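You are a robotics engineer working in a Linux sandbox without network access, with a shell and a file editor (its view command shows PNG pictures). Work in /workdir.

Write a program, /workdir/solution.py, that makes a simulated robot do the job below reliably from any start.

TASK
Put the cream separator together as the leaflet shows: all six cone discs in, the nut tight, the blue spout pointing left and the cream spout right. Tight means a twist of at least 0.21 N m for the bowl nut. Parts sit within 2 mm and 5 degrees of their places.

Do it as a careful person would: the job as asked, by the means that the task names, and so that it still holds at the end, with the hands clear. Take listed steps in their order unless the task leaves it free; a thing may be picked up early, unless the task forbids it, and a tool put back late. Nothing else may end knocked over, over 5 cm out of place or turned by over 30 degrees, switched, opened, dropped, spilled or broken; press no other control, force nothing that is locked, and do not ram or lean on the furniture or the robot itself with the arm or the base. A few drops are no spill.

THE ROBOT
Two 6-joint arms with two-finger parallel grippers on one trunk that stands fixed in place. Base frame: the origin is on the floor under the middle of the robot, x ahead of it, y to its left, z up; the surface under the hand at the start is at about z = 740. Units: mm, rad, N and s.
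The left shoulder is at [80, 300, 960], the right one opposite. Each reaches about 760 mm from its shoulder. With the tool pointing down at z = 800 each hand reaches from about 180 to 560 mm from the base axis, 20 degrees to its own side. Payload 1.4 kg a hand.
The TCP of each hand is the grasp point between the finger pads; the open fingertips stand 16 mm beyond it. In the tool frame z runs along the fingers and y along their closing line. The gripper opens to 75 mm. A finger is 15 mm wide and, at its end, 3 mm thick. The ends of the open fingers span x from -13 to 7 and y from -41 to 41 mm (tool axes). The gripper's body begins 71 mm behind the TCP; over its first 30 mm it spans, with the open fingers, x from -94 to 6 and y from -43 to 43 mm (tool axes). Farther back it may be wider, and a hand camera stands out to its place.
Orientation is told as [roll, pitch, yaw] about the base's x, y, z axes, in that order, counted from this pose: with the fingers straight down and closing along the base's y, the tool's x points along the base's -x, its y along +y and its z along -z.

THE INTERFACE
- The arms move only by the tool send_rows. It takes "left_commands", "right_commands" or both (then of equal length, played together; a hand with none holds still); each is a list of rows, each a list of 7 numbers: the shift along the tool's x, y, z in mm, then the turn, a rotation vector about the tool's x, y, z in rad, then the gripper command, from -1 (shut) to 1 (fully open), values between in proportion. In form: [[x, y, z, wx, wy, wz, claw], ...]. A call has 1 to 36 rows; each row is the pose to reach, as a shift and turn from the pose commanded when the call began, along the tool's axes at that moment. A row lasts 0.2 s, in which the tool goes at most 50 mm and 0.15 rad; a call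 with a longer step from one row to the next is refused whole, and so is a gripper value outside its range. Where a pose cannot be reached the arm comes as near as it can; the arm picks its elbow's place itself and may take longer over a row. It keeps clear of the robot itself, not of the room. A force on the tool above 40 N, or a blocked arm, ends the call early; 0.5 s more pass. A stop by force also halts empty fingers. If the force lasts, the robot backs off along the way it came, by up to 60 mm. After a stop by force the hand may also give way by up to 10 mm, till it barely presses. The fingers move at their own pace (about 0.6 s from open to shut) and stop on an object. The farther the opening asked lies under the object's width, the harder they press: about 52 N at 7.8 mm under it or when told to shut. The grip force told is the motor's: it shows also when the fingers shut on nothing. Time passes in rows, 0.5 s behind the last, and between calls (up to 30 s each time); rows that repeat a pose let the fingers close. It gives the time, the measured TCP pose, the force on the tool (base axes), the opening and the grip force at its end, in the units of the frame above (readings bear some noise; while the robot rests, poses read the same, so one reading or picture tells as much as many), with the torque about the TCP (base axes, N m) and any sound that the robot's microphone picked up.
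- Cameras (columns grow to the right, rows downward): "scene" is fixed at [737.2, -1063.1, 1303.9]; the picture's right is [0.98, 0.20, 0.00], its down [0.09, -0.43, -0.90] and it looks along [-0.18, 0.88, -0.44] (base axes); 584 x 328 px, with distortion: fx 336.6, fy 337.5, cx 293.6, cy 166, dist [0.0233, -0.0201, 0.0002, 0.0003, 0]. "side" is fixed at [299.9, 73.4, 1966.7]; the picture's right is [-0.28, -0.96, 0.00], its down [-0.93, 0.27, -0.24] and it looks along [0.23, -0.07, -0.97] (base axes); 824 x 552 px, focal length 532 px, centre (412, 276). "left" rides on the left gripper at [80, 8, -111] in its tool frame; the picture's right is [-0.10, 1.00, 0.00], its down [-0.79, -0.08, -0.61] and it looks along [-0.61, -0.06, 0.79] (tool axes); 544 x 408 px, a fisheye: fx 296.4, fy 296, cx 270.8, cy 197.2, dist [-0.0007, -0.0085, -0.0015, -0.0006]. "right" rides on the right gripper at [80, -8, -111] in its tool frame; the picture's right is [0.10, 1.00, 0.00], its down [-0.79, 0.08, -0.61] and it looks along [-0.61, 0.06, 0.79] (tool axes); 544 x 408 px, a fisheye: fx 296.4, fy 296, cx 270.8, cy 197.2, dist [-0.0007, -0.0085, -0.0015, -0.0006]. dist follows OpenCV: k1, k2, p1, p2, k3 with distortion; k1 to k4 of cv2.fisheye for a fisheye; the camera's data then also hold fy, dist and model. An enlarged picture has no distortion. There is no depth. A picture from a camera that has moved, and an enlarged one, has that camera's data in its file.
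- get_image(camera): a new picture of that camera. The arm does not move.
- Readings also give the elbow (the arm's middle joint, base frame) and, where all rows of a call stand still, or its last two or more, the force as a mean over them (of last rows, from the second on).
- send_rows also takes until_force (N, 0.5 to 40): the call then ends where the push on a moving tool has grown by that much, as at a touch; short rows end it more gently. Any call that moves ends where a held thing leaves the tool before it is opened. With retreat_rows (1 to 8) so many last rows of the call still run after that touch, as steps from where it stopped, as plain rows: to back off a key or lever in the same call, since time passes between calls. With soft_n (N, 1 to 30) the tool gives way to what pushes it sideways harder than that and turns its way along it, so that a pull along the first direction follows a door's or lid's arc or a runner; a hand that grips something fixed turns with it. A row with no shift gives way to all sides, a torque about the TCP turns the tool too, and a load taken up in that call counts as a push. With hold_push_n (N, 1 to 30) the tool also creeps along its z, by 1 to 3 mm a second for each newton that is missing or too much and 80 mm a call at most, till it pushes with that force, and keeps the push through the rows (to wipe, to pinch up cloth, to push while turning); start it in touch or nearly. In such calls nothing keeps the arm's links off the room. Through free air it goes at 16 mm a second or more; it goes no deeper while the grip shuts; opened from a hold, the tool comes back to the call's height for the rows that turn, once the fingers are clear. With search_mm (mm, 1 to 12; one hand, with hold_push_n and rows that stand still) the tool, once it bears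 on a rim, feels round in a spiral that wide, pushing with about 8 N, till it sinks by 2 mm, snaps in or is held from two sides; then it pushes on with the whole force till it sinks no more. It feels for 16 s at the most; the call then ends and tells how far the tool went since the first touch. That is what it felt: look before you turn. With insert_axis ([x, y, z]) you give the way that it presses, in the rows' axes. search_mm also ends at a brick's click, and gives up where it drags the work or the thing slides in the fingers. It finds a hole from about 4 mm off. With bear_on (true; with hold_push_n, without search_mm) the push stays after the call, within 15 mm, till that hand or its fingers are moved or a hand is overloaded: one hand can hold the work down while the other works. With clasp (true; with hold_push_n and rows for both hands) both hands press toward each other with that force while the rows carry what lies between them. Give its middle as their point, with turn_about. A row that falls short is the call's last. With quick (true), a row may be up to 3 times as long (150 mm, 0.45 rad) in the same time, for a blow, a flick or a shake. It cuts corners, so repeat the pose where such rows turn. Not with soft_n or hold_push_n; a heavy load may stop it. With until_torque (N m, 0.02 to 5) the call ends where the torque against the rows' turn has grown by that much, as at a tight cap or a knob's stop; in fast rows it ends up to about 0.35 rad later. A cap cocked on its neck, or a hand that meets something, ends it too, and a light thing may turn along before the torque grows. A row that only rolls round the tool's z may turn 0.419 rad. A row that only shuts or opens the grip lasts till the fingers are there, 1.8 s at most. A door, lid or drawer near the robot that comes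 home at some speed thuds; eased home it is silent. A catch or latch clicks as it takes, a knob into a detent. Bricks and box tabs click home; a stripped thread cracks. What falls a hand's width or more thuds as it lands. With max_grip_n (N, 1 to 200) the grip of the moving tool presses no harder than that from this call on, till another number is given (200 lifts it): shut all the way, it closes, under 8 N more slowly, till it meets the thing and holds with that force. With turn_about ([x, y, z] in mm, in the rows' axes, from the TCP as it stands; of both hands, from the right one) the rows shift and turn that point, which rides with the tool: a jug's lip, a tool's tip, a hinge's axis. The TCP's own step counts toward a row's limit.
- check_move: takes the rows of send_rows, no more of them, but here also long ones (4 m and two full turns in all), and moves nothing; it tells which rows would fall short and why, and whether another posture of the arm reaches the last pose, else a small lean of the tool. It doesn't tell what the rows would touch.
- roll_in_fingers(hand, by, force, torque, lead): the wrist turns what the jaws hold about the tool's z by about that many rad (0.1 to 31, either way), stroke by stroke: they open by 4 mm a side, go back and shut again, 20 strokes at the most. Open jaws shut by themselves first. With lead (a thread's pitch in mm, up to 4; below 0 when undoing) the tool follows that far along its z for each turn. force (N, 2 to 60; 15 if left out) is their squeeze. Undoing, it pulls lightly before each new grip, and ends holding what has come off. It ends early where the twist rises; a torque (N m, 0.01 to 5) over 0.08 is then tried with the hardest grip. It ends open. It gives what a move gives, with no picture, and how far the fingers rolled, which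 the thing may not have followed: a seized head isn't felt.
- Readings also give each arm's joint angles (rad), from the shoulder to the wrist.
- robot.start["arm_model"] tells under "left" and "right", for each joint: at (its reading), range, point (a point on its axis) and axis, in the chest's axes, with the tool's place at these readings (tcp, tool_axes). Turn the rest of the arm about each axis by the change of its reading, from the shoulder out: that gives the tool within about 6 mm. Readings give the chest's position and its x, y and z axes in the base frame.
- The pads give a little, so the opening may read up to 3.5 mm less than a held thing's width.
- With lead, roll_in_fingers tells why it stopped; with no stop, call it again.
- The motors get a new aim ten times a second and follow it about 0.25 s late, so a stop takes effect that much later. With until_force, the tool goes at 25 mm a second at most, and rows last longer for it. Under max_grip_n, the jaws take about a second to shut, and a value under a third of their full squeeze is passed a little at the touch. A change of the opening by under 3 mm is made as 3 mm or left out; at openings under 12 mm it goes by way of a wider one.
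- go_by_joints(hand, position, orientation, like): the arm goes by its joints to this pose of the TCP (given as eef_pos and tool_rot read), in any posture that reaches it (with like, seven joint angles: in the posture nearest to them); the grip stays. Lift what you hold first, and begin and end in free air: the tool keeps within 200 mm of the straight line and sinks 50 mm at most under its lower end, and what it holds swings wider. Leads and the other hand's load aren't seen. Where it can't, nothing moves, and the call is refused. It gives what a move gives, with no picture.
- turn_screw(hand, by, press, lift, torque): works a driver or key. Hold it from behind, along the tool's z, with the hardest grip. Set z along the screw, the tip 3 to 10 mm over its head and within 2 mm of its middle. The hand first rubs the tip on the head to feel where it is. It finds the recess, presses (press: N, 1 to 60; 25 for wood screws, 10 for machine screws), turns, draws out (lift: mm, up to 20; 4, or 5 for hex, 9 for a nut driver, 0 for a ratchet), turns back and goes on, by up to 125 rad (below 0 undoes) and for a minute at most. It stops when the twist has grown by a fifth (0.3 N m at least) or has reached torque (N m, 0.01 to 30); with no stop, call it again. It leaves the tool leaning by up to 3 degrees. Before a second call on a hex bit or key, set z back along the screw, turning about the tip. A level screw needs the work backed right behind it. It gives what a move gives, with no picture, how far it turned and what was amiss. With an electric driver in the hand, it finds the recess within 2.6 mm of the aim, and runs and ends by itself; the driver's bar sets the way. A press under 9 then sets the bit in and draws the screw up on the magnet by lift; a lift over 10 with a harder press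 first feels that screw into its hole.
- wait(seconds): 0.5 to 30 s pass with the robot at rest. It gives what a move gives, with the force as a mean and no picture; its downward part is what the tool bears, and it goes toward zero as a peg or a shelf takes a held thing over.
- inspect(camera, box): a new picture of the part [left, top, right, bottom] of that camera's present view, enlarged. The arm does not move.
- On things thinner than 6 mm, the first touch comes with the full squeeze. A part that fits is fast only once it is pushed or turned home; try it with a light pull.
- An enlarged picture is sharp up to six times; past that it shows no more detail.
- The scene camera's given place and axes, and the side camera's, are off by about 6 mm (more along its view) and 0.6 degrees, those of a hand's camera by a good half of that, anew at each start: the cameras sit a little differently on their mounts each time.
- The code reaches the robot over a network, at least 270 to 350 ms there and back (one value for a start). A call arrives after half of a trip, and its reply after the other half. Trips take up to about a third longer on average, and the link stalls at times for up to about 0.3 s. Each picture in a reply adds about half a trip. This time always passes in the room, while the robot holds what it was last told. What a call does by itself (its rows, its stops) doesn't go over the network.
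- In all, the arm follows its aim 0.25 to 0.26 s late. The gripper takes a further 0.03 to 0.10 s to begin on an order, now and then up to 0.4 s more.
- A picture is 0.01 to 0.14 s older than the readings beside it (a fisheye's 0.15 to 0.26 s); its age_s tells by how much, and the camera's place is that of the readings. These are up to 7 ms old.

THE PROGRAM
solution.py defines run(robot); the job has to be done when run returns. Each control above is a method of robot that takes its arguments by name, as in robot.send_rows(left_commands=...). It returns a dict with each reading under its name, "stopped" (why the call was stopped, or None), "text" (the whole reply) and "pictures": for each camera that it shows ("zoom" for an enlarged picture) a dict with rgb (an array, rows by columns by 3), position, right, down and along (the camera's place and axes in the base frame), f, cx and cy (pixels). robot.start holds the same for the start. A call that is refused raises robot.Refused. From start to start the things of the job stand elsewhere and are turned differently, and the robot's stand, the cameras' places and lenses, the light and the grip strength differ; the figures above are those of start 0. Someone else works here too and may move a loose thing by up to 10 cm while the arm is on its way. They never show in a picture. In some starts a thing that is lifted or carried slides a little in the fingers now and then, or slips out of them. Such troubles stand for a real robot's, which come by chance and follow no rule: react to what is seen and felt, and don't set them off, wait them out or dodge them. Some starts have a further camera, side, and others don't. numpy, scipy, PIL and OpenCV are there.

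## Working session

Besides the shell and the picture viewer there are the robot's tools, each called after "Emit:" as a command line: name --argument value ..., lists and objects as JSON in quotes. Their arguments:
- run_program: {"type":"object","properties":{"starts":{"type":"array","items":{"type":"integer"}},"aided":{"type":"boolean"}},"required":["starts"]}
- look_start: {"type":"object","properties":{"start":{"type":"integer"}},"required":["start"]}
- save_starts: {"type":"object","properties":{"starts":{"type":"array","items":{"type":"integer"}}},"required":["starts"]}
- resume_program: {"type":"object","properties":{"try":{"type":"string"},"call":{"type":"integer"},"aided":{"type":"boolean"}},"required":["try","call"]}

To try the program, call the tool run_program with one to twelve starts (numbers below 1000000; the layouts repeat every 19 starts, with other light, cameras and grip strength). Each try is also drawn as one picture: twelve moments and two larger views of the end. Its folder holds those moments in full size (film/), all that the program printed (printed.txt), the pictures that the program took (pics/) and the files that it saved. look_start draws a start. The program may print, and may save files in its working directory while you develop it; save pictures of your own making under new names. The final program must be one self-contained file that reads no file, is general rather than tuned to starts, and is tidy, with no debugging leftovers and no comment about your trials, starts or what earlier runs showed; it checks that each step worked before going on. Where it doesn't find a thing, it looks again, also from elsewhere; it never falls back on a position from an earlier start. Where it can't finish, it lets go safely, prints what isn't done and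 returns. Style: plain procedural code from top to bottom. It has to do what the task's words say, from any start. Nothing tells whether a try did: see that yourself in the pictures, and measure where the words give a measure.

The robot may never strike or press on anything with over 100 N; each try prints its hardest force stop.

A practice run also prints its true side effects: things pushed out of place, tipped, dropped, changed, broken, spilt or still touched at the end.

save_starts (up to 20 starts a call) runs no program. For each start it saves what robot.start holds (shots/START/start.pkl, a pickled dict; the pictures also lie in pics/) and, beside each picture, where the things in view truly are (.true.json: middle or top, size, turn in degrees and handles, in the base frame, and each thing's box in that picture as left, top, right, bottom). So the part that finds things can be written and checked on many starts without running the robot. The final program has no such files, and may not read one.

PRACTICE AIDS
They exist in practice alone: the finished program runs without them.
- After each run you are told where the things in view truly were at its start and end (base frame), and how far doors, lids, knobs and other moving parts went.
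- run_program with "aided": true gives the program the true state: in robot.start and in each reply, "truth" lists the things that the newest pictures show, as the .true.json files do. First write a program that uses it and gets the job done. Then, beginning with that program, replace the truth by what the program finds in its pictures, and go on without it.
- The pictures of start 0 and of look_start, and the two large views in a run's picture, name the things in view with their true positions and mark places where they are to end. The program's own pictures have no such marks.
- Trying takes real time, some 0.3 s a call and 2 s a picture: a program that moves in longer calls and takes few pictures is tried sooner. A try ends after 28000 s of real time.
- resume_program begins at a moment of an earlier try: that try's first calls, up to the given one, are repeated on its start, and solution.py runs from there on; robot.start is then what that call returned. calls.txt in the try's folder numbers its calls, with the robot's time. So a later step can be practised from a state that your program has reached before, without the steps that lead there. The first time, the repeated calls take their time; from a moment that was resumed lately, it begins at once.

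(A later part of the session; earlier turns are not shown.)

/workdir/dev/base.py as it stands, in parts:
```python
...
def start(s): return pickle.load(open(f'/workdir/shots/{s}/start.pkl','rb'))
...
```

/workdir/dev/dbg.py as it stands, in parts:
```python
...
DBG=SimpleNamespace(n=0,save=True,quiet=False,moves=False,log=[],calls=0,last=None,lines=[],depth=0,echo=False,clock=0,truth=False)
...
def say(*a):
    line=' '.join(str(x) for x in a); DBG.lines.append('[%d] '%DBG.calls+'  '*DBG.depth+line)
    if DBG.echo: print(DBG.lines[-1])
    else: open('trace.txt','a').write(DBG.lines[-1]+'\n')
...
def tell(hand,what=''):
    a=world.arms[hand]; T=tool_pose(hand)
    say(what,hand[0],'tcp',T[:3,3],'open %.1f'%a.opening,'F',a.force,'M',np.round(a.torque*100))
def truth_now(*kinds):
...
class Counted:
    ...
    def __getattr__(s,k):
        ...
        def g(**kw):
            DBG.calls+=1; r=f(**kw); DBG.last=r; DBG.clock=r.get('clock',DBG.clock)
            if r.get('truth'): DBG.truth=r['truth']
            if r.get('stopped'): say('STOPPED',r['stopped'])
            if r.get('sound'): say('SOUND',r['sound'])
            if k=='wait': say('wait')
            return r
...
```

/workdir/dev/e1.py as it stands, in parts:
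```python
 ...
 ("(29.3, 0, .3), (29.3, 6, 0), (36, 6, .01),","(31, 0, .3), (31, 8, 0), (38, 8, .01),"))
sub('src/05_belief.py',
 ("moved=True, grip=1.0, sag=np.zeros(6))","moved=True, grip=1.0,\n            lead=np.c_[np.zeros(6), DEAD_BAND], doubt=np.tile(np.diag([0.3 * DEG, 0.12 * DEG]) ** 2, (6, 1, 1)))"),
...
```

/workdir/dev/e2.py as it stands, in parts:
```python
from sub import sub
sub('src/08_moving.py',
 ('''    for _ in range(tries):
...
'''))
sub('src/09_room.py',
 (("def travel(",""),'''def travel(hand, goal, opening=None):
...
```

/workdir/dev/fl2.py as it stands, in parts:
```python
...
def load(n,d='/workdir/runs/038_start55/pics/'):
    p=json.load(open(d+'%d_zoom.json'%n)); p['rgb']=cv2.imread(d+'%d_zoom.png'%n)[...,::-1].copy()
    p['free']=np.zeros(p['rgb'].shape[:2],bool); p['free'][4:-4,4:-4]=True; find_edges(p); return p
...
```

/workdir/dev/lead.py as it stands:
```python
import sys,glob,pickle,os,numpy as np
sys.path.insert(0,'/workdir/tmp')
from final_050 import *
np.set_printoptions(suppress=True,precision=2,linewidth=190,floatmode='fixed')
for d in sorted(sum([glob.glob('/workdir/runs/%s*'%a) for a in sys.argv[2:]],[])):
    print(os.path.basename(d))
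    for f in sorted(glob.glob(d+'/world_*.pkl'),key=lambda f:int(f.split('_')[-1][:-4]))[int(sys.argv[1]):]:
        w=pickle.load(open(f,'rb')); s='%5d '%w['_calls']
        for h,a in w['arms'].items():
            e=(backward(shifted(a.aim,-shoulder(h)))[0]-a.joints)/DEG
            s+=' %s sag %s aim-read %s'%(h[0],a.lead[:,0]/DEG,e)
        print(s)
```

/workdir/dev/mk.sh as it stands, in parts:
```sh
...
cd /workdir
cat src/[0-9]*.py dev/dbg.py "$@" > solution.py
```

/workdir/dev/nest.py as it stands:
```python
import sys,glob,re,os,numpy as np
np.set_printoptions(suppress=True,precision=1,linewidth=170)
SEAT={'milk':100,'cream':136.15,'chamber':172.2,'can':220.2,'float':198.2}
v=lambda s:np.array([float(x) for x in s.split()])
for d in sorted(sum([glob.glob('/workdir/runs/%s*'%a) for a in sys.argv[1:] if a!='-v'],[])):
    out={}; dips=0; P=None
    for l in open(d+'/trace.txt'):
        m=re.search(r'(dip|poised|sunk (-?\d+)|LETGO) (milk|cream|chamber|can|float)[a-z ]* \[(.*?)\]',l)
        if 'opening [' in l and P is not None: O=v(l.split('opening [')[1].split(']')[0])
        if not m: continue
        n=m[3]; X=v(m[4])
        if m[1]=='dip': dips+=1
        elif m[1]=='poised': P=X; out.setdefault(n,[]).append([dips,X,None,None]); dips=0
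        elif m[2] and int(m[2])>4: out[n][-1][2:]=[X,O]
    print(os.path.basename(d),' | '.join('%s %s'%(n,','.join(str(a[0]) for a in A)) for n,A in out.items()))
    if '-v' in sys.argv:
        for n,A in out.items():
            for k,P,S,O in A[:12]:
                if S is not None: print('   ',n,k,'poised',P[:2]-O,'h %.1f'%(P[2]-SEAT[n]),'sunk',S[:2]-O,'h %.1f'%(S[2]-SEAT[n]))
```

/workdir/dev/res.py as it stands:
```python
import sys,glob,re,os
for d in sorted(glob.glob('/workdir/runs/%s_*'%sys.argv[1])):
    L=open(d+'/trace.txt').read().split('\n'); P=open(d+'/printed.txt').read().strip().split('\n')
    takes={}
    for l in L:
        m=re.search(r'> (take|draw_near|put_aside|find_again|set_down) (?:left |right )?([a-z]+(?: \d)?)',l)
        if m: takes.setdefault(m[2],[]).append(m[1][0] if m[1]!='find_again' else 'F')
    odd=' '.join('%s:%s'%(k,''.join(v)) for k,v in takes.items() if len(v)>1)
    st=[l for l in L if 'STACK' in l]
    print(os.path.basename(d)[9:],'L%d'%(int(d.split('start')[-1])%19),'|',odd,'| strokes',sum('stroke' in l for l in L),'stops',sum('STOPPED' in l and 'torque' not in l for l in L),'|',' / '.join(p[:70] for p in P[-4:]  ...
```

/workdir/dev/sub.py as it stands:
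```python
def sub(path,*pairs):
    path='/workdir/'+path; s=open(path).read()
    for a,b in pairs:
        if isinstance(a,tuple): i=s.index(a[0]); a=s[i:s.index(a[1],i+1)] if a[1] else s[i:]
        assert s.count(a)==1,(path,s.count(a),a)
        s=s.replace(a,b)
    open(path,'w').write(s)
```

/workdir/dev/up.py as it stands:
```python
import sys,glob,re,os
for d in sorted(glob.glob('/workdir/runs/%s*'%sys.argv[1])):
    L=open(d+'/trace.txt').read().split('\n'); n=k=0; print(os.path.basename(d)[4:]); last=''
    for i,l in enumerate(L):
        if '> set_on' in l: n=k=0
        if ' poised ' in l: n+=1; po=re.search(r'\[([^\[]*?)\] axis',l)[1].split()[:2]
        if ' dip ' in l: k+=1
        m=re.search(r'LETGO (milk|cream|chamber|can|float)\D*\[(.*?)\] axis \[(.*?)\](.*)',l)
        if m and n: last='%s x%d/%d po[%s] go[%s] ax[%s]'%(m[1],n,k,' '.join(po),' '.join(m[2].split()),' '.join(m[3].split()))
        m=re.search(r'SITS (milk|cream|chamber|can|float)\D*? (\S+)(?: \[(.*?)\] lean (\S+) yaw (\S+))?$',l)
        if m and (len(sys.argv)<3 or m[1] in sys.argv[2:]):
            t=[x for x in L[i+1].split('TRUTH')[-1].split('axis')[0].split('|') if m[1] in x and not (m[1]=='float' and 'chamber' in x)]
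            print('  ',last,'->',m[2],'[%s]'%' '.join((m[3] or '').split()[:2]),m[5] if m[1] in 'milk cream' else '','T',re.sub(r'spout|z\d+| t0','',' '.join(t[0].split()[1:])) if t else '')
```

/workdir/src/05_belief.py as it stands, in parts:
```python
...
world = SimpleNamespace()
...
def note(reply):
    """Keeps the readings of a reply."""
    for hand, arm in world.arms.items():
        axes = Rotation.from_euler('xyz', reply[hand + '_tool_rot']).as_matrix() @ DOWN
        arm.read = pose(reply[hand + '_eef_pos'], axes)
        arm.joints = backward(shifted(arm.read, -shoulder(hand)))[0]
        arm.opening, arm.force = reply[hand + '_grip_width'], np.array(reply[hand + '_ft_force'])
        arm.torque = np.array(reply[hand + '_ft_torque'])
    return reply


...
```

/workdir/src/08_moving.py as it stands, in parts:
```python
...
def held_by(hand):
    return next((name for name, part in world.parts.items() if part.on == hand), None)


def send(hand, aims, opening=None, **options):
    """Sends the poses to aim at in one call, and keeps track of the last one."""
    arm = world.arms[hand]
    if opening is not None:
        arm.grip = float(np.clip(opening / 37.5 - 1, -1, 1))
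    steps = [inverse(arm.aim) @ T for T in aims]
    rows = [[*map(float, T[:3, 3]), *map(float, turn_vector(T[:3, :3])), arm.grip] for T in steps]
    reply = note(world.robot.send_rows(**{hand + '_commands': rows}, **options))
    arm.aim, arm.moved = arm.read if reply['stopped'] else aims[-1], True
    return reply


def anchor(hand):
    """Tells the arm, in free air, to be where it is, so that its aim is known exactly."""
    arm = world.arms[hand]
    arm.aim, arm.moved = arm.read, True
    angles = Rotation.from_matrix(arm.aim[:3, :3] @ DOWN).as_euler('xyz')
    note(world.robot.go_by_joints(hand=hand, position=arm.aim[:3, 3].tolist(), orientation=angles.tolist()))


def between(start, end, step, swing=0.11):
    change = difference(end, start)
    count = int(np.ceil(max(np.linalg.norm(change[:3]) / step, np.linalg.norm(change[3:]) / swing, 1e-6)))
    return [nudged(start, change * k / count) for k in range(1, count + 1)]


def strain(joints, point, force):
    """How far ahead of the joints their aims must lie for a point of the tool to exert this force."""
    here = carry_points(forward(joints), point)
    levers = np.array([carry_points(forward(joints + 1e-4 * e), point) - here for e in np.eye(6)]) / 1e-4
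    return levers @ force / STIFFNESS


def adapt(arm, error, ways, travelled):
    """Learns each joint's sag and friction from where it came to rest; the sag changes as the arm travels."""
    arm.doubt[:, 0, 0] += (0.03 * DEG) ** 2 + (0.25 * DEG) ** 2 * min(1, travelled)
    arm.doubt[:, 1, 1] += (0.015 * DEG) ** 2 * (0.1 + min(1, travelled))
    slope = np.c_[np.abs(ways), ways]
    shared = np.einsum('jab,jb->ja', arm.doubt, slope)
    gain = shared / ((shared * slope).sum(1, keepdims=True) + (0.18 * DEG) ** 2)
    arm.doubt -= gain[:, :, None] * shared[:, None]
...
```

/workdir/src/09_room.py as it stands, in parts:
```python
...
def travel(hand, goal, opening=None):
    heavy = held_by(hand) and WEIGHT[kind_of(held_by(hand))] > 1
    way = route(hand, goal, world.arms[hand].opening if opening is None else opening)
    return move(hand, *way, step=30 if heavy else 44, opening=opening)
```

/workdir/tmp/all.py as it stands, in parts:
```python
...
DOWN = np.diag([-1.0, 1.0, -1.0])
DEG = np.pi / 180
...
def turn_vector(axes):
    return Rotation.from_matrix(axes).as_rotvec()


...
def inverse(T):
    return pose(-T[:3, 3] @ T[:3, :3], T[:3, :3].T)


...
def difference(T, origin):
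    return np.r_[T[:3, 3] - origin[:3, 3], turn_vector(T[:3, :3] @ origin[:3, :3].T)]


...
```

```bash
cd /workdir/dev && cat > /tmp/e.py <<'EOF'
from sub import sub
sub('src/05_belief.py',
("""        arm.opening, arm.force = reply[hand + '_grip_width'], np.array(reply[hand + '_ft_force'])
        arm.torque = np.array(reply[hand + '_ft_torque'])
""","""        arm.opening, arm.posture = reply[hand + '_grip_width'], reply[hand + '_joint angles']
"""))
sub('src/08_moving.py',
(("def send(hand","def between("),'''def anchor(hand):
    """Tells the arm to be where it is, so that its aim is known exactly, as it isn't at the start or after a stop."""
    arm = world.arms[hand]
    arm.aim, arm.moved = arm.read, True
    angles = Rotation.from_matrix(arm.aim[:3, :3] @ DOWN).as_euler('xyz')
    try:
        note(world.robot.go_by_joints(hand=hand, position=arm.aim[:3, 3].tolist(), orientation=angles.tolist(),
                                      like=[float(angle) for angle in arm.posture]))
        arm.adrift = False
    except world.robot.Refused:
        arm.adrift = True


def send(hand, aims, opening=None, **options):
    """Sends the poses to aim at in one call, and keeps track of the last one."""
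    arm = world.arms[hand]
    if opening is not None:
        arm.grip = float(np.clip(opening / 37.5 - 1, -1, 1))
    steps = [inverse(arm.aim) @ T for T in aims]
    rows = [[*map(float, T[:3, 3]), *map(float, turn_vector(T[:3, :3])), arm.grip] for T in steps]
    reply = note(world.robot.send_rows(**{hand + '_commands': rows}, **options))
    arm.aim, arm.moved = aims[-1], True
    if reply['stopped']:
        anchor(hand)
    return reply


'''))
sub('src/09_room.py',
("""    heavy = held_by(hand)""","""    if world.arms[hand].adrift:
        anchor(hand)
    heavy = held_by(hand)"""))
sub('dev/dbg.py',("'F',a.force,'M',np.round(a.torque*100))","'F',np.array(DBG.last[hand+'_ft_force']))"),
("""            DBG.calls+=1; r=f(**kw); DBG.last=r;""","""            try: r=f(**kw)
            except s.Refused as e: say('REFUSED',k,e); raise
            DBG.calls+=1; DBG.last=r if 'left_ft_force' in r else DBG.last;"""))
EOF
PYTHONPATH=. python /tmp/e.py; cd ..; grep -n "\.force\|\.torque" src/*.py; python - <<'EOF'
import pickle
s=pickle.load(open('/workdir/shots/0/start.pkl','rb')); print([k for k in s], s['left_joint angles'] if 'left_joint angles' in s else None)
EOF
cat >> dev/full.py <<'EOF'
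_anchor=anchor
def anchor(h):
    a=world.arms[h]; before=a.read; _anchor(h); d=difference(a.read,before); say('ANCHOR',h,'moved',d[:3],d[3:]/DEG,'adrift',a.adrift)
EOF
dev/mk.sh dev/full.py
```

```text
src/11_handling.py:127:            set_grip(hand, 0, way.force)
src/11_handling.py:168:    set_grip(hand, 0, way.force)
['stopped', 'text', 'clock', 'left_eef_pos', 'left_tool_rot', 'left_ft_force', 'left_ft_torque', 'left_grip_width', 'left_gripper_force', 'left_joint angles', 'left_elbow', 'right_eef_pos', 'right_tool_rot', 'right_ft_force', 'right_ft_torque', 'right_grip_width', 'right_gripper_force', 'right_joint angles', 'right_elbow', 'chest position', 'chest axes', 'pictures', 'arm_model'] [-0.002, 0.468, 0.0, 1.628, 1.052, 1.576, -0.003]
```

Emit:
run_program --starts '[153,165,143,168,169,170]' --aided true

```text
start 153: the program ran to its end; ended at 2160 s after 852 calls; force stops 4, the hardest at 40 N; side effects: none; picture: runs/052_start153/film.png
truly, at the start (base frame, mm): sealing ring middle [478.0, 301.0, 762.0], turned -96.0 degrees; cone disc middle [469.0, 213.0, 769.0], turned -96.0 degrees; cone disc middle [461.0, 125.0, 769.0], turned -96.0 degrees; cone disc middle [452.0, 38.0, 769.0], turned -96.0 degrees; cone disc middle [568.0, 292.0, 769.0], turned -96.0 degrees; cone disc middle [559.0, 204.0, 769.0], turned -96.0 degrees; cone disc middle [550.0, 117.0, 769.0], turned -96.0 degrees; necked disc middle [541.0, 29.0, 778.0], turned -96.0 degrees; bowl hood middle [502.0, -100.0, 773.0], turned -138.0 degrees; milk spout middle [705.0, 67.0, 770.0], turned 84.0 degrees; cream spout middle [554.0, -289.0, 761.0], turned -96.0 degrees; float chamber middle [805.0, -247.0, 768.0], turned 73.0 degrees; float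 middle [515.0, -559.0, 752.0], turned 7.0 degrees; milk can middle [701.0, -527.0, 783.0], turned 81.0 degrees; bowl nut middle [409.0, -176.0, 746.0], turned -9.0 degrees; peg board middle [510.0, 165.0, 760.0], turned -96.0 degrees
truly, at the end (base frame, mm): sealing ring middle [645.0, -149.0, 850.0], turned -111.0 degrees; cone disc middle [645.0, -150.0, 871.0], turned -133.0 degrees; cone disc middle [646.0, -150.0, 867.0], turned -143.0 degrees; cone disc middle [645.0, -150.0, 863.0], turned -125.0 degrees; cone disc middle [645.0, -150.0, 882.0], turned -111.0 degrees; cone disc middle [645.0, -150.0, 878.0], turned -113.0 degrees; cone disc middle [645.0, -150.0, 875.0], turned -141.0 degrees; necked disc middle [645.0, -150.0, 895.0], turned -115.0 degrees; bowl hood middle [646.0, -150.0, 885.0], turned -147.0 degrees; milk spout middle [645.0, -113.0, 870.0], turned 91.0 degrees; cream spout middle [646.0, -187.0, 897.0], turned -89.0 degrees; float chamber middle [645.0, -150.0, 940.0], turned 112.0 degrees; float middle [645.0, -151.0, 950.0], turned 41.0 degrees; milk can middle [645.0, -150.0, 1003.0], turned 118.0 degrees; bowl nut middle [645.0, -150.0, 925.0], turned 71.0 degrees; peg board middle [510.0, 165.0, 760.0], turned -96.0 degrees
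truly, parts that move: separator crank turns from 0 (shut) to 360 (open) degrees: -0 at the start, -0 to -0 on the way, -0 at the end
The separator is put together.
calls 852 clock 2156.6 wall 11:25 11:51

start 165: the program ran to its end; ended at 2415 s after 1205 calls; force stops 0; side effects: none; picture: runs/052_start165/film.png
truly, at the start (base frame, mm): sealing ring middle [448.0, 458.0, 762.0], turned -87.0 degrees; cone disc middle [453.0, 370.0, 769.0], turned -87.0 degrees; cone disc middle [458.0, 282.0, 769.0], turned -87.0 degrees; cone disc middle [463.0, 194.0, 769.0], turned -87.0 degrees; cone disc middle [538.0, 463.0, 769.0], turned -87.0 degrees; cone disc middle [543.0, 375.0, 769.0], turned -87.0 degrees; cone disc middle [548.0, 287.0, 769.0], turned -87.0 degrees; necked disc middle [553.0, 199.0, 778.0], turned -87.0 degrees; bowl hood middle [524.0, 94.0, 773.0], turned 72.0 degrees; milk spout middle [691.0, 263.0, 770.0], turned 89.0 degrees; cream spout middle [485.0, -105.0, 761.0], turned -175.0 degrees; float chamber middle [679.0, -119.0, 768.0], turned -9.0 degrees; float middle [517.0, -268.0, 752.0], turned 162.0 degrees; milk can middle [751.0, -413.0, 783.0], turned 18.0 degrees; bowl nut middle [574.0, -1.0, 746.0], turned -18.0 degrees; peg board middle [500.0, 328.0, 760.0], turned -87.0 degrees
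truly, at the end (base frame, mm): sealing ring middle [646.0, 50.0, 850.0], turned -153.0 degrees; cone disc middle [645.0, 50.0, 863.0], turned -128.0 degrees; cone disc middle [645.0, 50.0, 867.0], turned -109.0 degrees; cone disc middle [645.0, 50.0, 871.0], turned -102.0 degrees; cone disc middle [645.0, 50.0, 875.0], turned -90.0 degrees; cone disc middle [645.0, 50.0, 879.0], turned -131.0 degrees; cone disc middle [645.0, 50.0, 883.0], turned -99.0 degrees; necked disc middle [645.0, 50.0, 896.0], turned -98.0 degrees; milk spout middle [644.0, 86.0, 870.0], turned 89.0 degrees; cream spout middle [644.0, 13.0, 897.0], turned -90.0 degrees; float chamber middle [645.0, 50.0, 940.0], turned 0.0 degrees; float middle [645.0, 50.0, 950.0], turned -174.0 degrees; milk can middle [645.0, 50.0, 1003.0], turned 74.0 degrees; peg board middle [500.0, 328.0, 760.0], turned -87.0 degrees
truly, parts that move: separator crank turns from 0 (shut) to 360 (open) degrees: -0 at the start, -0 to -0 on the way, -0 at the end
The separator is put together.
calls 1205 clock 2413.6 wall 11:24 11:56

start 143: the program ran to its end; ended at 2269 s after 871 calls; force stops 0; side effects: none; picture: runs/052_start143/film.png
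truly, at the start (base frame, mm): sealing ring middle [456.0, 461.0, 762.0], turned -90.0 degrees; cone disc middle [457.0, 373.0, 769.0], turned -90.0 degrees; cone disc middle [458.0, 285.0, 769.0], turned -90.0 degrees; cone disc middle [458.0, 197.0, 769.0], turned -90.0 degrees; cone disc middle [546.0, 461.0, 769.0], turned -90.0 degrees; cone disc middle [547.0, 373.0, 769.0], turned -90.0 degrees; cone disc middle [548.0, 285.0, 769.0], turned -90.0 degrees; necked disc middle [548.0, 197.0, 778.0], turned -90.0 degrees; bowl hood middle [503.0, 70.0, 773.0], turned 68.0 degrees; milk spout middle [684.0, 337.0, 770.0], turned 96.0 degrees; cream spout middle [537.0, -179.0, 761.0], turned 88.0 degrees; float chamber middle [765.0, -99.0, 768.0], turned -141.0 degrees; float middle [557.0, -413.0, 752.0], turned -176.0 degrees; milk can middle [762.0, -344.0, 783.0], turned 96.0 degrees; bowl nut middle [419.0, 37.0, 746.0], turned 126.0 degrees; peg board middle [502.0, 329.0, 760.0], turned -90.0 degrees
truly, at the end (base frame, mm): sealing ring middle [646.0, 50.0, 850.0], turned -154.0 degrees; cone disc middle [645.0, 50.0, 863.0], turned -133.0 degrees; cone disc middle [644.0, 50.0, 871.0], turned -115.0 degrees; cone disc middle [645.0, 50.0, 867.0], turned -111.0 degrees; cone disc middle [645.0, 50.0, 878.0], turned -122.0 degrees; cone disc middle [645.0, 50.0, 882.0], turned -103.0 degrees; necked disc middle [645.0, 50.0, 895.0], turned -103.0 degrees; bowl hood middle [646.0, 50.0, 885.0], turned 71.0 degrees; milk spout middle [647.0, 87.0, 870.0], turned 89.0 degrees; cream spout middle [645.0, 13.0, 897.0], turned -91.0 degrees; float chamber middle [645.0, 50.0, 940.0], turned -112.0 degrees; float middle [646.0, 50.0, 950.0], turned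 -112.0 degrees; milk can middle [645.0, 50.0, 1003.0], turned 136.0 degrees; bowl nut middle [645.0, 50.0, 925.0], turned -149.0 degrees; peg board middle [502.0, 329.0, 760.0], turned -90.0 degrees
truly, parts that move: separator crank turns from 0 (shut) to 360 (open) degrees: -0 at the start, -0 to -0 on the way, -0 at the end
The nut has left the fingers.
The milk spout has left the fingers.
The separator is put together.
calls 871 clock 2266.5 wall 11:25 11:53

start 168: the program ran to its end; ended at 1736 s after 685 calls; force stops 0; side effects: none; picture: runs/052_start168/film.png
truly, at the start (base frame, mm): sealing ring middle [460.0, 315.0, 762.0], turned -90.0 degrees; cone disc middle [460.0, 227.0, 769.0], turned -90.0 degrees; cone disc middle [459.0, 139.0, 769.0], turned -90.0 degrees; cone disc middle [458.0, 51.0, 769.0], turned -90.0 degrees; cone disc middle [550.0, 315.0, 769.0], turned -90.0 degrees; cone disc middle [550.0, 227.0, 769.0], turned -90.0 degrees; cone disc middle [549.0, 139.0, 769.0], turned -90.0 degrees; necked disc middle [548.0, 51.0, 778.0], turned -90.0 degrees; bowl hood middle [504.0, -50.0, 773.0], turned -74.0 degrees; milk spout middle [703.0, 119.0, 770.0], turned -74.0 degrees; cream spout middle [499.0, -261.0, 761.0], turned -88.0 degrees; float chamber middle [687.0, -230.0, 768.0], turned 79.0 degrees; float middle [523.0, -422.0, 752.0], turned 68.0 degrees; milk can middle [713.0, -546.0, 783.0], turned 29.0 degrees; bowl nut middle [418.0, -70.0, 746.0], turned -66.0 degrees; peg board middle [504.0, 183.0, 760.0], turned -90.0 degrees
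truly, at the end (base frame, mm): sealing ring middle [645.0, -100.0, 850.0], turned -163.0 degrees; cone disc middle [645.0, -100.0, 871.0], turned -130.0 degrees; cone disc middle [645.0, -100.0, 867.0], turned -128.0 degrees; cone disc middle [645.0, -100.0, 863.0], turned -112.0 degrees; cone disc middle [645.0, -100.0, 879.0], turned -107.0 degrees; cone disc middle [645.0, -100.0, 882.0], turned -116.0 degrees; cone disc middle [645.0, -100.0, 875.0], turned -127.0 degrees; necked disc middle [645.0, -100.0, 895.0], turned -106.0 degrees; bowl hood middle [645.0, -100.0, 885.0], turned -85.0 degrees; milk spout middle [646.0, -63.0, 870.0], turned 91.0 degrees; cream spout middle [647.0, -137.0, 897.0], turned -88.0 degrees; float chamber middle [646.0, -100.0, 940.0], turned 44.0 degrees; float middle [646.0, -100.0, 950.0], turned 107.0 degrees; milk can middle [645.0, -100.0, 1003.0], turned 69.0 degrees; bowl nut middle [645.0, -100.0, 925.0], turned 6.0 degrees; peg board middle [504.0, 183.0, 760.0], turned -91.0 degrees
truly, parts that move: separator crank turns from 0 (shut) to 360 (open) degrees: -0 at the start, -0 to -0 on the way, -0 at the end
The separator is put together.
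calls 685 clock 1732.7 wall 11:24 11:45

start 169: the program ran to its end; ended at 1694 s after 675 calls; force stops 0; side effects: none; picture: runs/052_start169/film.png
truly, at the start (base frame, mm): sealing ring middle [429.0, 230.0, 762.0], turned -91.0 degrees; cone disc middle [427.0, 142.0, 769.0], turned -91.0 degrees; cone disc middle [425.0, 54.0, 769.0], turned -91.0 degrees; cone disc middle [423.0, -34.0, 769.0], turned -91.0 degrees; cone disc middle [519.0, 228.0, 769.0], turned -91.0 degrees; cone disc middle [517.0, 140.0, 769.0], turned -91.0 degrees; cone disc middle [515.0, 52.0, 769.0], turned -91.0 degrees; necked disc middle [513.0, -36.0, 778.0], turned -91.0 degrees; bowl hood middle [461.0, -180.0, 773.0], turned 29.0 degrees; milk spout middle [656.0, 102.0, 770.0], turned 98.0 degrees; cream spout middle [484.0, -338.0, 761.0], turned -159.0 degrees; float chamber middle [728.0, -409.0, 768.0], turned 84.0 degrees; float middle [411.0, -522.0, 752.0], turned -177.0 degrees; milk can middle [583.0, -658.0, 783.0], turned 157.0 degrees; bowl nut middle [367.0, -161.0, 746.0], turned -71.0 degrees; peg board middle [471.0, 97.0, 760.0], turned -91.0 degrees
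truly, at the end (base frame, mm): sealing ring middle [595.0, -201.0, 850.0], turned -113.0 degrees; cone disc middle [595.0, -200.0, 871.0], turned -131.0 degrees; cone disc middle [595.0, -200.0, 867.0], turned -135.0 degrees; cone disc middle [596.0, -200.0, 863.0], turned -118.0 degrees; cone disc middle [595.0, -200.0, 882.0], turned -132.0 degrees; cone disc middle [595.0, -200.0, 879.0], turned -138.0 degrees; cone disc middle [595.0, -200.0, 875.0], turned -159.0 degrees; necked disc middle [595.0, -200.0, 895.0], turned -113.0 degrees; bowl hood middle [595.0, -200.0, 885.0], turned 20.0 degrees; milk spout middle [595.0, -161.0, 870.0], turned 90.0 degrees; cream spout middle [596.0, -236.0, 897.0], turned -89.0 degrees; float chamber middle [595.0, -199.0, 940.0], turned 115.0 degrees; float middle [595.0, -199.0, 950.0], turned -135.0 degrees; milk can middle [595.0, -199.0, 1003.0], turned -159.0 degrees; bowl nut middle [595.0, -200.0, 925.0], turned -8.0 degrees; peg board middle [471.0, 97.0, 760.0], turned -91.0 degrees
truly, parts that move: separator crank turns from 0 (shut) to 360 (open) degrees: -0 at the start, -0 to -0 on the way, -0 at the end
The separator is put together.
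calls 675 clock 1690.5 wall 11:24 11:44

start 170: the program ran to its end; ended at 1721 s after 657 calls; force stops 0; side effects: none; picture: runs/052_start170/film.png
truly, at the start (base frame, mm): sealing ring middle [416.0, 337.0, 762.0], turned -84.0 degrees; cone disc middle [425.0, 250.0, 769.0], turned -84.0 degrees; cone disc middle [434.0, 162.0, 769.0], turned -84.0 degrees; cone disc middle [442.0, 75.0, 769.0], turned -84.0 degrees; cone disc middle [506.0, 346.0, 769.0], turned -84.0 degrees; cone disc middle [514.0, 259.0, 769.0], turned -84.0 degrees; cone disc middle [523.0, 171.0, 769.0], turned -84.0 degrees; necked disc middle [532.0, 84.0, 778.0], turned -84.0 degrees; bowl hood middle [487.0, -72.0, 773.0], turned -28.0 degrees; milk spout middle [660.0, 46.0, 770.0], turned -87.0 degrees; cream spout middle [425.0, -314.0, 761.0], turned -92.0 degrees; float chamber middle [739.0, -239.0, 768.0], turned -20.0 degrees; float middle [430.0, -468.0, 752.0], turned 76.0 degrees; milk can middle [721.0, -487.0, 783.0], turned -80.0 degrees; bowl nut middle [480.0, -169.0, 746.0], turned 69.0 degrees; peg board middle [474.0, 211.0, 760.0], turned -84.0 degrees
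truly, at the end (base frame, mm): sealing ring middle [595.0, -100.0, 850.0], turned -174.0 degrees; cone disc middle [595.0, -100.0, 863.0], turned -128.0 degrees; cone disc middle [595.0, -100.0, 867.0], turned -131.0 degrees; cone disc middle [595.0, -100.0, 875.0], turned -100.0 degrees; cone disc middle [595.0, -100.0, 878.0], turned -139.0 degrees; cone disc middle [595.0, -100.0, 882.0], turned -82.0 degrees; necked disc middle [595.0, -100.0, 895.0], turned -107.0 degrees; bowl hood middle [595.0, -101.0, 885.0], turned -44.0 degrees; milk spout middle [597.0, -63.0, 870.0], turned 90.0 degrees; cream spout middle [598.0, -136.0, 897.0], turned -88.0 degrees; float chamber middle [596.0, -100.0, 940.0], turned 2.0 degrees; float middle [596.0, -100.0, 950.0], turned 126.0 degrees; milk can middle [596.0, -100.0, 1003.0], turned -36.0 degrees; peg board middle [474.0, 211.0, 760.0], turned -84.0 degrees
truly, parts that move: separator crank turns from 0 (shut) to 360 (open) degrees: -0 at the start, -0 to -0 on the way, -0 at the end
The separator is put together.
calls 657 clock 1717.8 wall 11:24 11:45
```

```bash
cd /workdir && python dev/res.py 052 | cut -c1-150; python dev/nest.py 052; python dev/lead.py -5 052_start153 052_start165 052_start143; grep -h "ANCHOR\|REFUSED" runs/052_start1{53,65,43}/trace.txt | cut -c1-100
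```

```text
143 L10 | nut:tFt chamber:dt float:tst milk:tFt cream:tst | strokes 21 stops 2 | The nut has left the fingers. / The milk spout has left the fingers. 
153 L1 | ring:tst disc 5:tst disc 6:tst chamber:tst milk:tt cream:tt float:tt | strokes 22 stops 4 | The separator is put together. / calls 852 clock 
165 L13 | nut:tst float:tt | strokes 21 stops 0 | The separator is put together. / calls 1205 clock 2413.6 wall 11:24 11:56 |  [ 0.1 -0.2] [-2.2 -0.4]
168 L16 | milk:tst | strokes 21 stops 0 | The separator is put together. / calls 685 clock 1732.7 wall 11:24 11:45 |  [1.1 0.5] [ 1.4 -0.6] [0.3 0.4] 
169 L17 | milk:tt cream:tt | strokes 21 stops 0 | The separator is put together. / calls 675 clock 1690.5 wall 11:24 11:44 |  [-0.3 2. ] [-0.3 1.7] [0
170 L18 | hood:ttFt milk:tst | strokes 21 stops 0 | The separator is put together. / calls 657 clock 1717.8 wall 11:24 11:45 |  [0.4 0.9] [1.6 0.1] [0
052_start143 milk 6 | cream 6 | chamber 12,12,9,2,8,12 | float 5 | can 12,10,12
052_start153 milk 4,9 | cream 4,7 | chamber 6,4,2,10,9 | float 6,3 | can 10
052_start165 milk 9 | cream 6 | chamber 7,9,6,12 | float 8,8 | can 4
052_start168 milk 10 | cream 5 | chamber 9,4,11 | float 3 | can 8
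052_start169 milk 1,6 | cream 12,3 | chamber 1 | float 10 | can 11
052_start170 milk 10 | cream 2 | chamber 3,9 | float 2 | can 5
052_start143
  482  l sag [-0.09 -0.05 -0.14  0.05 -0.23 -0.01] aim-read [-0.14  0.05 -0.14  0.22 -0.06  0.09] r sag [ 0.01  0.27 -0.57  0.30  0.13 -0.01] aim-read [-0.05 -0.16 -0.83  0.84  0.03 -0.13]
  547  l sag [ 0.22 -0.24  0.15  0.10  0.33  0.17] aim-read [ 0.48  0.17 -0.13  0.43  0.75  0.53] r sag [ 0.07 -0.29  0.03 -0.47  0.15  0.09] aim-read [ 0.16 -0.05 -0.13 -0.29 -0.01  0.09]
  596  l sag [ 0.15 -0.11  0.03 -0.15  0.11 -0.18] aim-read [ 0.36  0.07 -0.31  0.06  0.45  0.03] r sag [-0.09 -0.06 -0.00 -0.49  0.17  0.20] aim-read [-0.08  0.01  0.07 -0.32 -0.11  0.10]
  735  l sag [ 0.15 -0.11  0.03 -0.15  0.11 -0.18] aim-read [ 0.22 -0.08  0.12 -0.25  0.32 -0.11] r sag [-0.12 -0.06  0.17 -0.47  0.02  0.08] aim-read [-0.24 -0.03  0.23 -0.61 -0.24  0.05]
  767  l sag [-0.06 -0.49  0.85 -0.32 -0.02  0.05] aim-read [-0.13 -0.90  0.82 -0.05 -0.15 -0.11] r sag [-0.12 -0.06  0.17 -0.47  0.02  0.08] aim-read [-0.19  0.05  0.22 -0.59 -0.28  0.01]
052_start153
  498  l sag [-0.07 -0.36  0.23 -0.46 -0.01 -0.36] aim-read [-0.10  0.02  0.06 -0.38 -0.07 -0.23] r sag [ 0.10  0.12 -0.02 -0.12  0.17 -0.12] aim-read [ 0.08 -0.79  0.19 -0.19  0.13 -0.01]
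  578  l sag [-0.07 -0.36  0.23 -0.46 -0.01 -0.36] aim-read [-0.12  0.07 -0.03 -0.32 -0.12 -0.22] r sag [ 0.09  0.10 -0.10 -0.15  0.20  0.18] aim-read [-0.04 -0.07 -0.17 -0.01  0.07 -0.01]
  646  l sag [-0.07 -0.36  0.23 -0.46 -0.01 -0.36] aim-read [-0.12  0.07 -0.03 -0.32 -0.12 -0.22] r sag [ 0.23 -0.19  0.09 -0.11  0.22  0.35] aim-read [ 0.14 -0.82  0.17 -0.07  0.10  0.26]
  749  l sag [-0.07 -0.36  0.23 -0.46 -0.01 -0.36] aim-read [-0.14  0.05 -0.01 -0.34 -0.13 -0.25] r sag [0.14 0.12 0.00 0.10 0.26 0.13] aim-read [ 0.06 -0.06 -0.09  0.34  0.12  0.02]
  806  l sag [-0.07 -0.36  0.23 -0.46 -0.01 -0.36] aim-read [-0.14  0.05 -0.01 -0.34 -0.13 -0.25] r sag [-0.07  0.01 -0.05 -0.16 -0.13 -0.05] aim-read [-0.19 -0.13 -1.10  0.45 -0.33 -0.16]
052_start165
  666  l sag [-0.12  0.15 -0.08  0.03 -0.32 -0.19] aim-read [-0.01 -0.52 -0.38  0.57 -0.12 -0.09] r sag [ 0.04 -0.39  0.32 -0.24  0.13  0.17] aim-read [-0.11 -0.25  0.37 -0.16 -0.05 -0.11]
  726  l sag [-0.05  0.24  0.02 -0.14 -0.07 -0.00] aim-read [ 0.08  0.16 -0.04  0.00  0.21  0.19] r sag [ 0.04 -0.39  0.32 -0.24  0.13  0.17] aim-read [-0.12 -0.23  0.35 -0.14 -0.06 -0.14]
  798  l sag [ 0.06 -0.06  0.06 -0.26  0.23  0.06] aim-read [ 0.19 -0.07  0.12 -0.29  0.44  0.17] r sag [ 0.04 -0.39  0.32 -0.24  0.13  0.17] aim-read [-0.12 -0.23  0.35 -0.14 -0.06 -0.14]
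  985  l sag [ 0.06 -0.06  0.06 -0.26  0.23  0.06] aim-read [ 0.08 -0.20  0.44 -0.43  0.29  0.10] r sag [-0.01 -0.19  0.36 -0.16 -0.13 -0.32] aim-read [-0.21  0.07 -0.08  0.16 -0.43 -0.40]
 1083  l sag [-0.15  0.02  0.93 -0.60 -0.08 -0.02] aim-read [-0.25 -0.55  1.58 -0.92 -0.34 -0.18] r sag [-0.11 -0.22  0.25 -0.30 -0.19 -0.03] aim-read [-0.26  0.18  0.11 -0.06 -0.45 -0.30]
[1]   ANCHOR left moved [0.1 0.  0. ] [-0.1 -0.1  0.1] adrift False
[2]   ANCHOR right moved [0. 0. 0.] [-0.   0.1 -0. ] adrift False
[461]     ANCHOR right moved [0.1 0.1 0. ] [ 0.  -0.  -0.1] adrift False
[470]     ANCHOR right moved [0.1 0.4 0.4] [0. 0. 0.] adrift False
[482]     ANCHOR right moved [ 3.3 -0.5  9.9] [ 0.2 -1.3 -0.2] adrift False
[484]     ANCHOR right moved [ 0.4  0.7 -3.2] [0. 0. 0.] adrift False
[487]     ANCHOR right moved [ 4.7 -0.6 10.2] [ 0.2 -2.2  0.1] adrift False
[489]     ANCHOR right moved [ 3.1 -0.1  9.1] [ 0.1 -1.6 -0.1] adrift False
[1]   ANCHOR left moved [ 0.  -0.2  0. ] [0. 0. 0.] adrift False
[2]   ANCHOR right moved [0. 0. 0.] [0. 0. 0.] adrift False
[643]     ANCHOR left moved [ 0.  -0.2  0. ] [ 0.   0.1 -0.1] adrift False
[656]     ANCHOR left moved [0.6 1.1 0.7] [ 0.  -0.1 -0.2] adrift False
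[1]   ANCHOR left moved [ 0.1 -0.1  0. ] [ 0.  -0.  -0.1] adrift False
[2]   ANCHOR right moved [0. 0. 0.] [0. 0. 0.] adrift False
[273]     ANCHOR left moved [ 0.2  0.4 -0.2] [-0.1  0.  -0. ] adrift False
[439]     ANCHOR left moved [-0.1 -0.3  0.2] [-0.  -0.  -0.1] adrift False
[448]     ANCHOR left moved [ 0.  -0.3  0.3] [ 0.  -0.  -0.1] adrift False
[493]     ANCHOR left moved [ 0.  -0.4  0.1] [0. 0. 0.] adrift False
```

```bash
cd /workdir && grep -n -B4 -A2 "STOPPED.*force" runs/052_start153/trace.txt | cut -c1-150; grep -c wait runs/052_start*/trace.txt; python dev/up.py 052 milk cream | cut -c1-200 | head -30
```

```text
540-[475]   PLAN chamber right tilt 66 head -10 cost 8.9 spot <[ 720. -340.  740.] y10> slack 9
541-[475]   > take right chamber <[ -9. -33.  55.] y170>
542-[477]     see#277 r w chamber fit 0.78 OK at [ 812.8 -251.5  742.9] axis [-0.   0.2] inno [0.3 1.  5.5]
543-[479]     see#278 r z chamber fit 0.87 OK at [ 816.  -251.4  743.1] axis [-0.6  0.3] inno [ 0.7 -0.1  5.4]
544:[481]     STOPPED stopped in row 7 (right hand): the force on the tool passed its limit at 40 N (the readings are from after the stop); the comman
545-[482]     ANCHOR right moved [ 3.3 -0.5  9.9] [ 0.2 -1.3 -0.2] adrift False
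546:[483]     STOPPED stopped in row 3 (right hand): the force on the tool passed its limit at 40 N (the readings are from after the stop); the comman
547-[484]     ANCHOR right moved [ 0.4  0.7 -3.2] [0. 0. 0.] adrift False
548:[486]     STOPPED stopped in row 3 (right hand): the force on the tool passed its limit at 40 N (the readings are from after the stop); the comman
549-[487]     ANCHOR right moved [ 4.7 -0.6 10.2] [ 0.2 -2.2  0.1] adrift False
550:[488]     STOPPED stopped in row 6 (right hand): the force on the tool passed its limit at 40 N (the readings are from after the stop); the comman
551-[489]     ANCHOR right moved [ 3.1 -0.1  9.1] [ 0.1 -1.6 -0.1] adrift False
552-[490]     gripped r tcp [ 804.5 -282.4  800.6] open 4.8 F [-13.5  -0.3   2.7]
runs/052_start143/trace.txt:0
runs/052_start153/trace.txt:1
runs/052_start165/trace.txt:284
runs/052_start168/trace.txt:1
runs/052_start169/trace.txt:5
runs/052_start170/trace.txt:1
start143
   milk x1/6 po[0.5 -0.1] go[1. -0.2 100.7] ax[-0.6 -0.1] -> 0.42 [0.8 -0.1] 87.9 T  [646.4 50. ]  y89.0
   cream x1/6 po[0.8 -0.4] go[1.2 0.4 136.4] ax[-0.1 -0.] -> 0.38 [0.8 -0.4] -91.9 T  [646.6 50. ]  y-91.0
start153
   milk x1/4 po[0.1 0.] go[1.6 -0.1 101.8] ax[-0.2 0.1] -> 1.39 [1.4 0.7] 83.0 T  [ 647. -150.]  y90.0
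   milk x1/9 po[-0.4 0.7] go[0.2 0.7 101.] ax[-0.2 -0.2] -> 0.28 [0.5 0.3] 91.4 T  [ 646. -150.]  y90.0
   cream x1/4 po[0.1 0.3] go[1.3 0.7 137.] ax[-0.1 0.] -> 0.60 [1.5 -0.3] -87.0 T  [ 646.1 -150.1]  y-87.0
   cream x1/7 po[0.4 1.2] go[2.1 1. 136.8] ax[-0.2 0.1] -> 0.36 [1.7 1.2] -88.2 T  [ 646.4 -149. ]  y-89.0
start165
   milk x1/9 po[-0.2 -0.2] go[-0.6 -0.2 101.3] ax[-0.1 -0.2] -> 0.43 [-0.6 -0.7] 87.8 T  [644.4 49. ]  y89.0
   cream x1/6 po[-0.4 0.] go[-0.8 -0.3 137.8] ax[0.3 0.2] -> 0.34 [-0.6 -0.4] -91.7 T  [645. 50.]  y-90.0
start168
   milk x1/10 po[-0. 0.1] go[1. 0.8 101.1] ax[-0.2 -0.1] -> 0.03 [1.4 0.3] 90.1 T  [ 646.6 -100. ]  y91.0
   cream x1/5 po[1.6 0.1] go[1.8 0.5 136.5] ax[-0.4 0.] -> 0.18 [1.5 0.] -90.9 T  [646.7 -99. ]  y-88.0
start169
   milk x1/1 po[0.2 -0.4] go[1.5 -0.5 101.5] ax[-0.4 -0.2] -> 0.53 [1.4 -0.5] 92.6 T  [ 596.6 -201. ]  y91.0
   milk x1/6 po[0.3 -0.1] go[0.6 0.1 100.8] ax[-0.3 0.2] -> 0.27 [0.7 -0.] 91.4 T  [ 595. -200.]  y90.0
   cream x1/12 po[0.9 1.5] go[1.1 0.6 136.9] ax[-0.4 -0.1] -> 0.50 [0.9 0.3] -87.5 T  [ 595.7 -200. ]  y-88.0
   cream x1/3 po[0.6 0.8] go[-0.4 1.7 136.9] ax[-0.4 -0.1] -> 0.22 [-0.2 1.] -88.9 T  [ 595.4 -199. ]  y-89.0
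start170
   milk x1/10 po[-0.8 -0.] go[-0.9 0.8 101.1] ax[-0.6 0.1] -> 0.16 [-0.2 -0.4] 89.2 T  [ 596. -100.]  y90.0
   cream x1/2 po[0.2 -0.1] go[0.3 0.5 136.7] ax[-0.4 -0.] -> 0.30 [0.4 0.4] -88.5 T  [ 595.7 -100. ]  y-88.0
```

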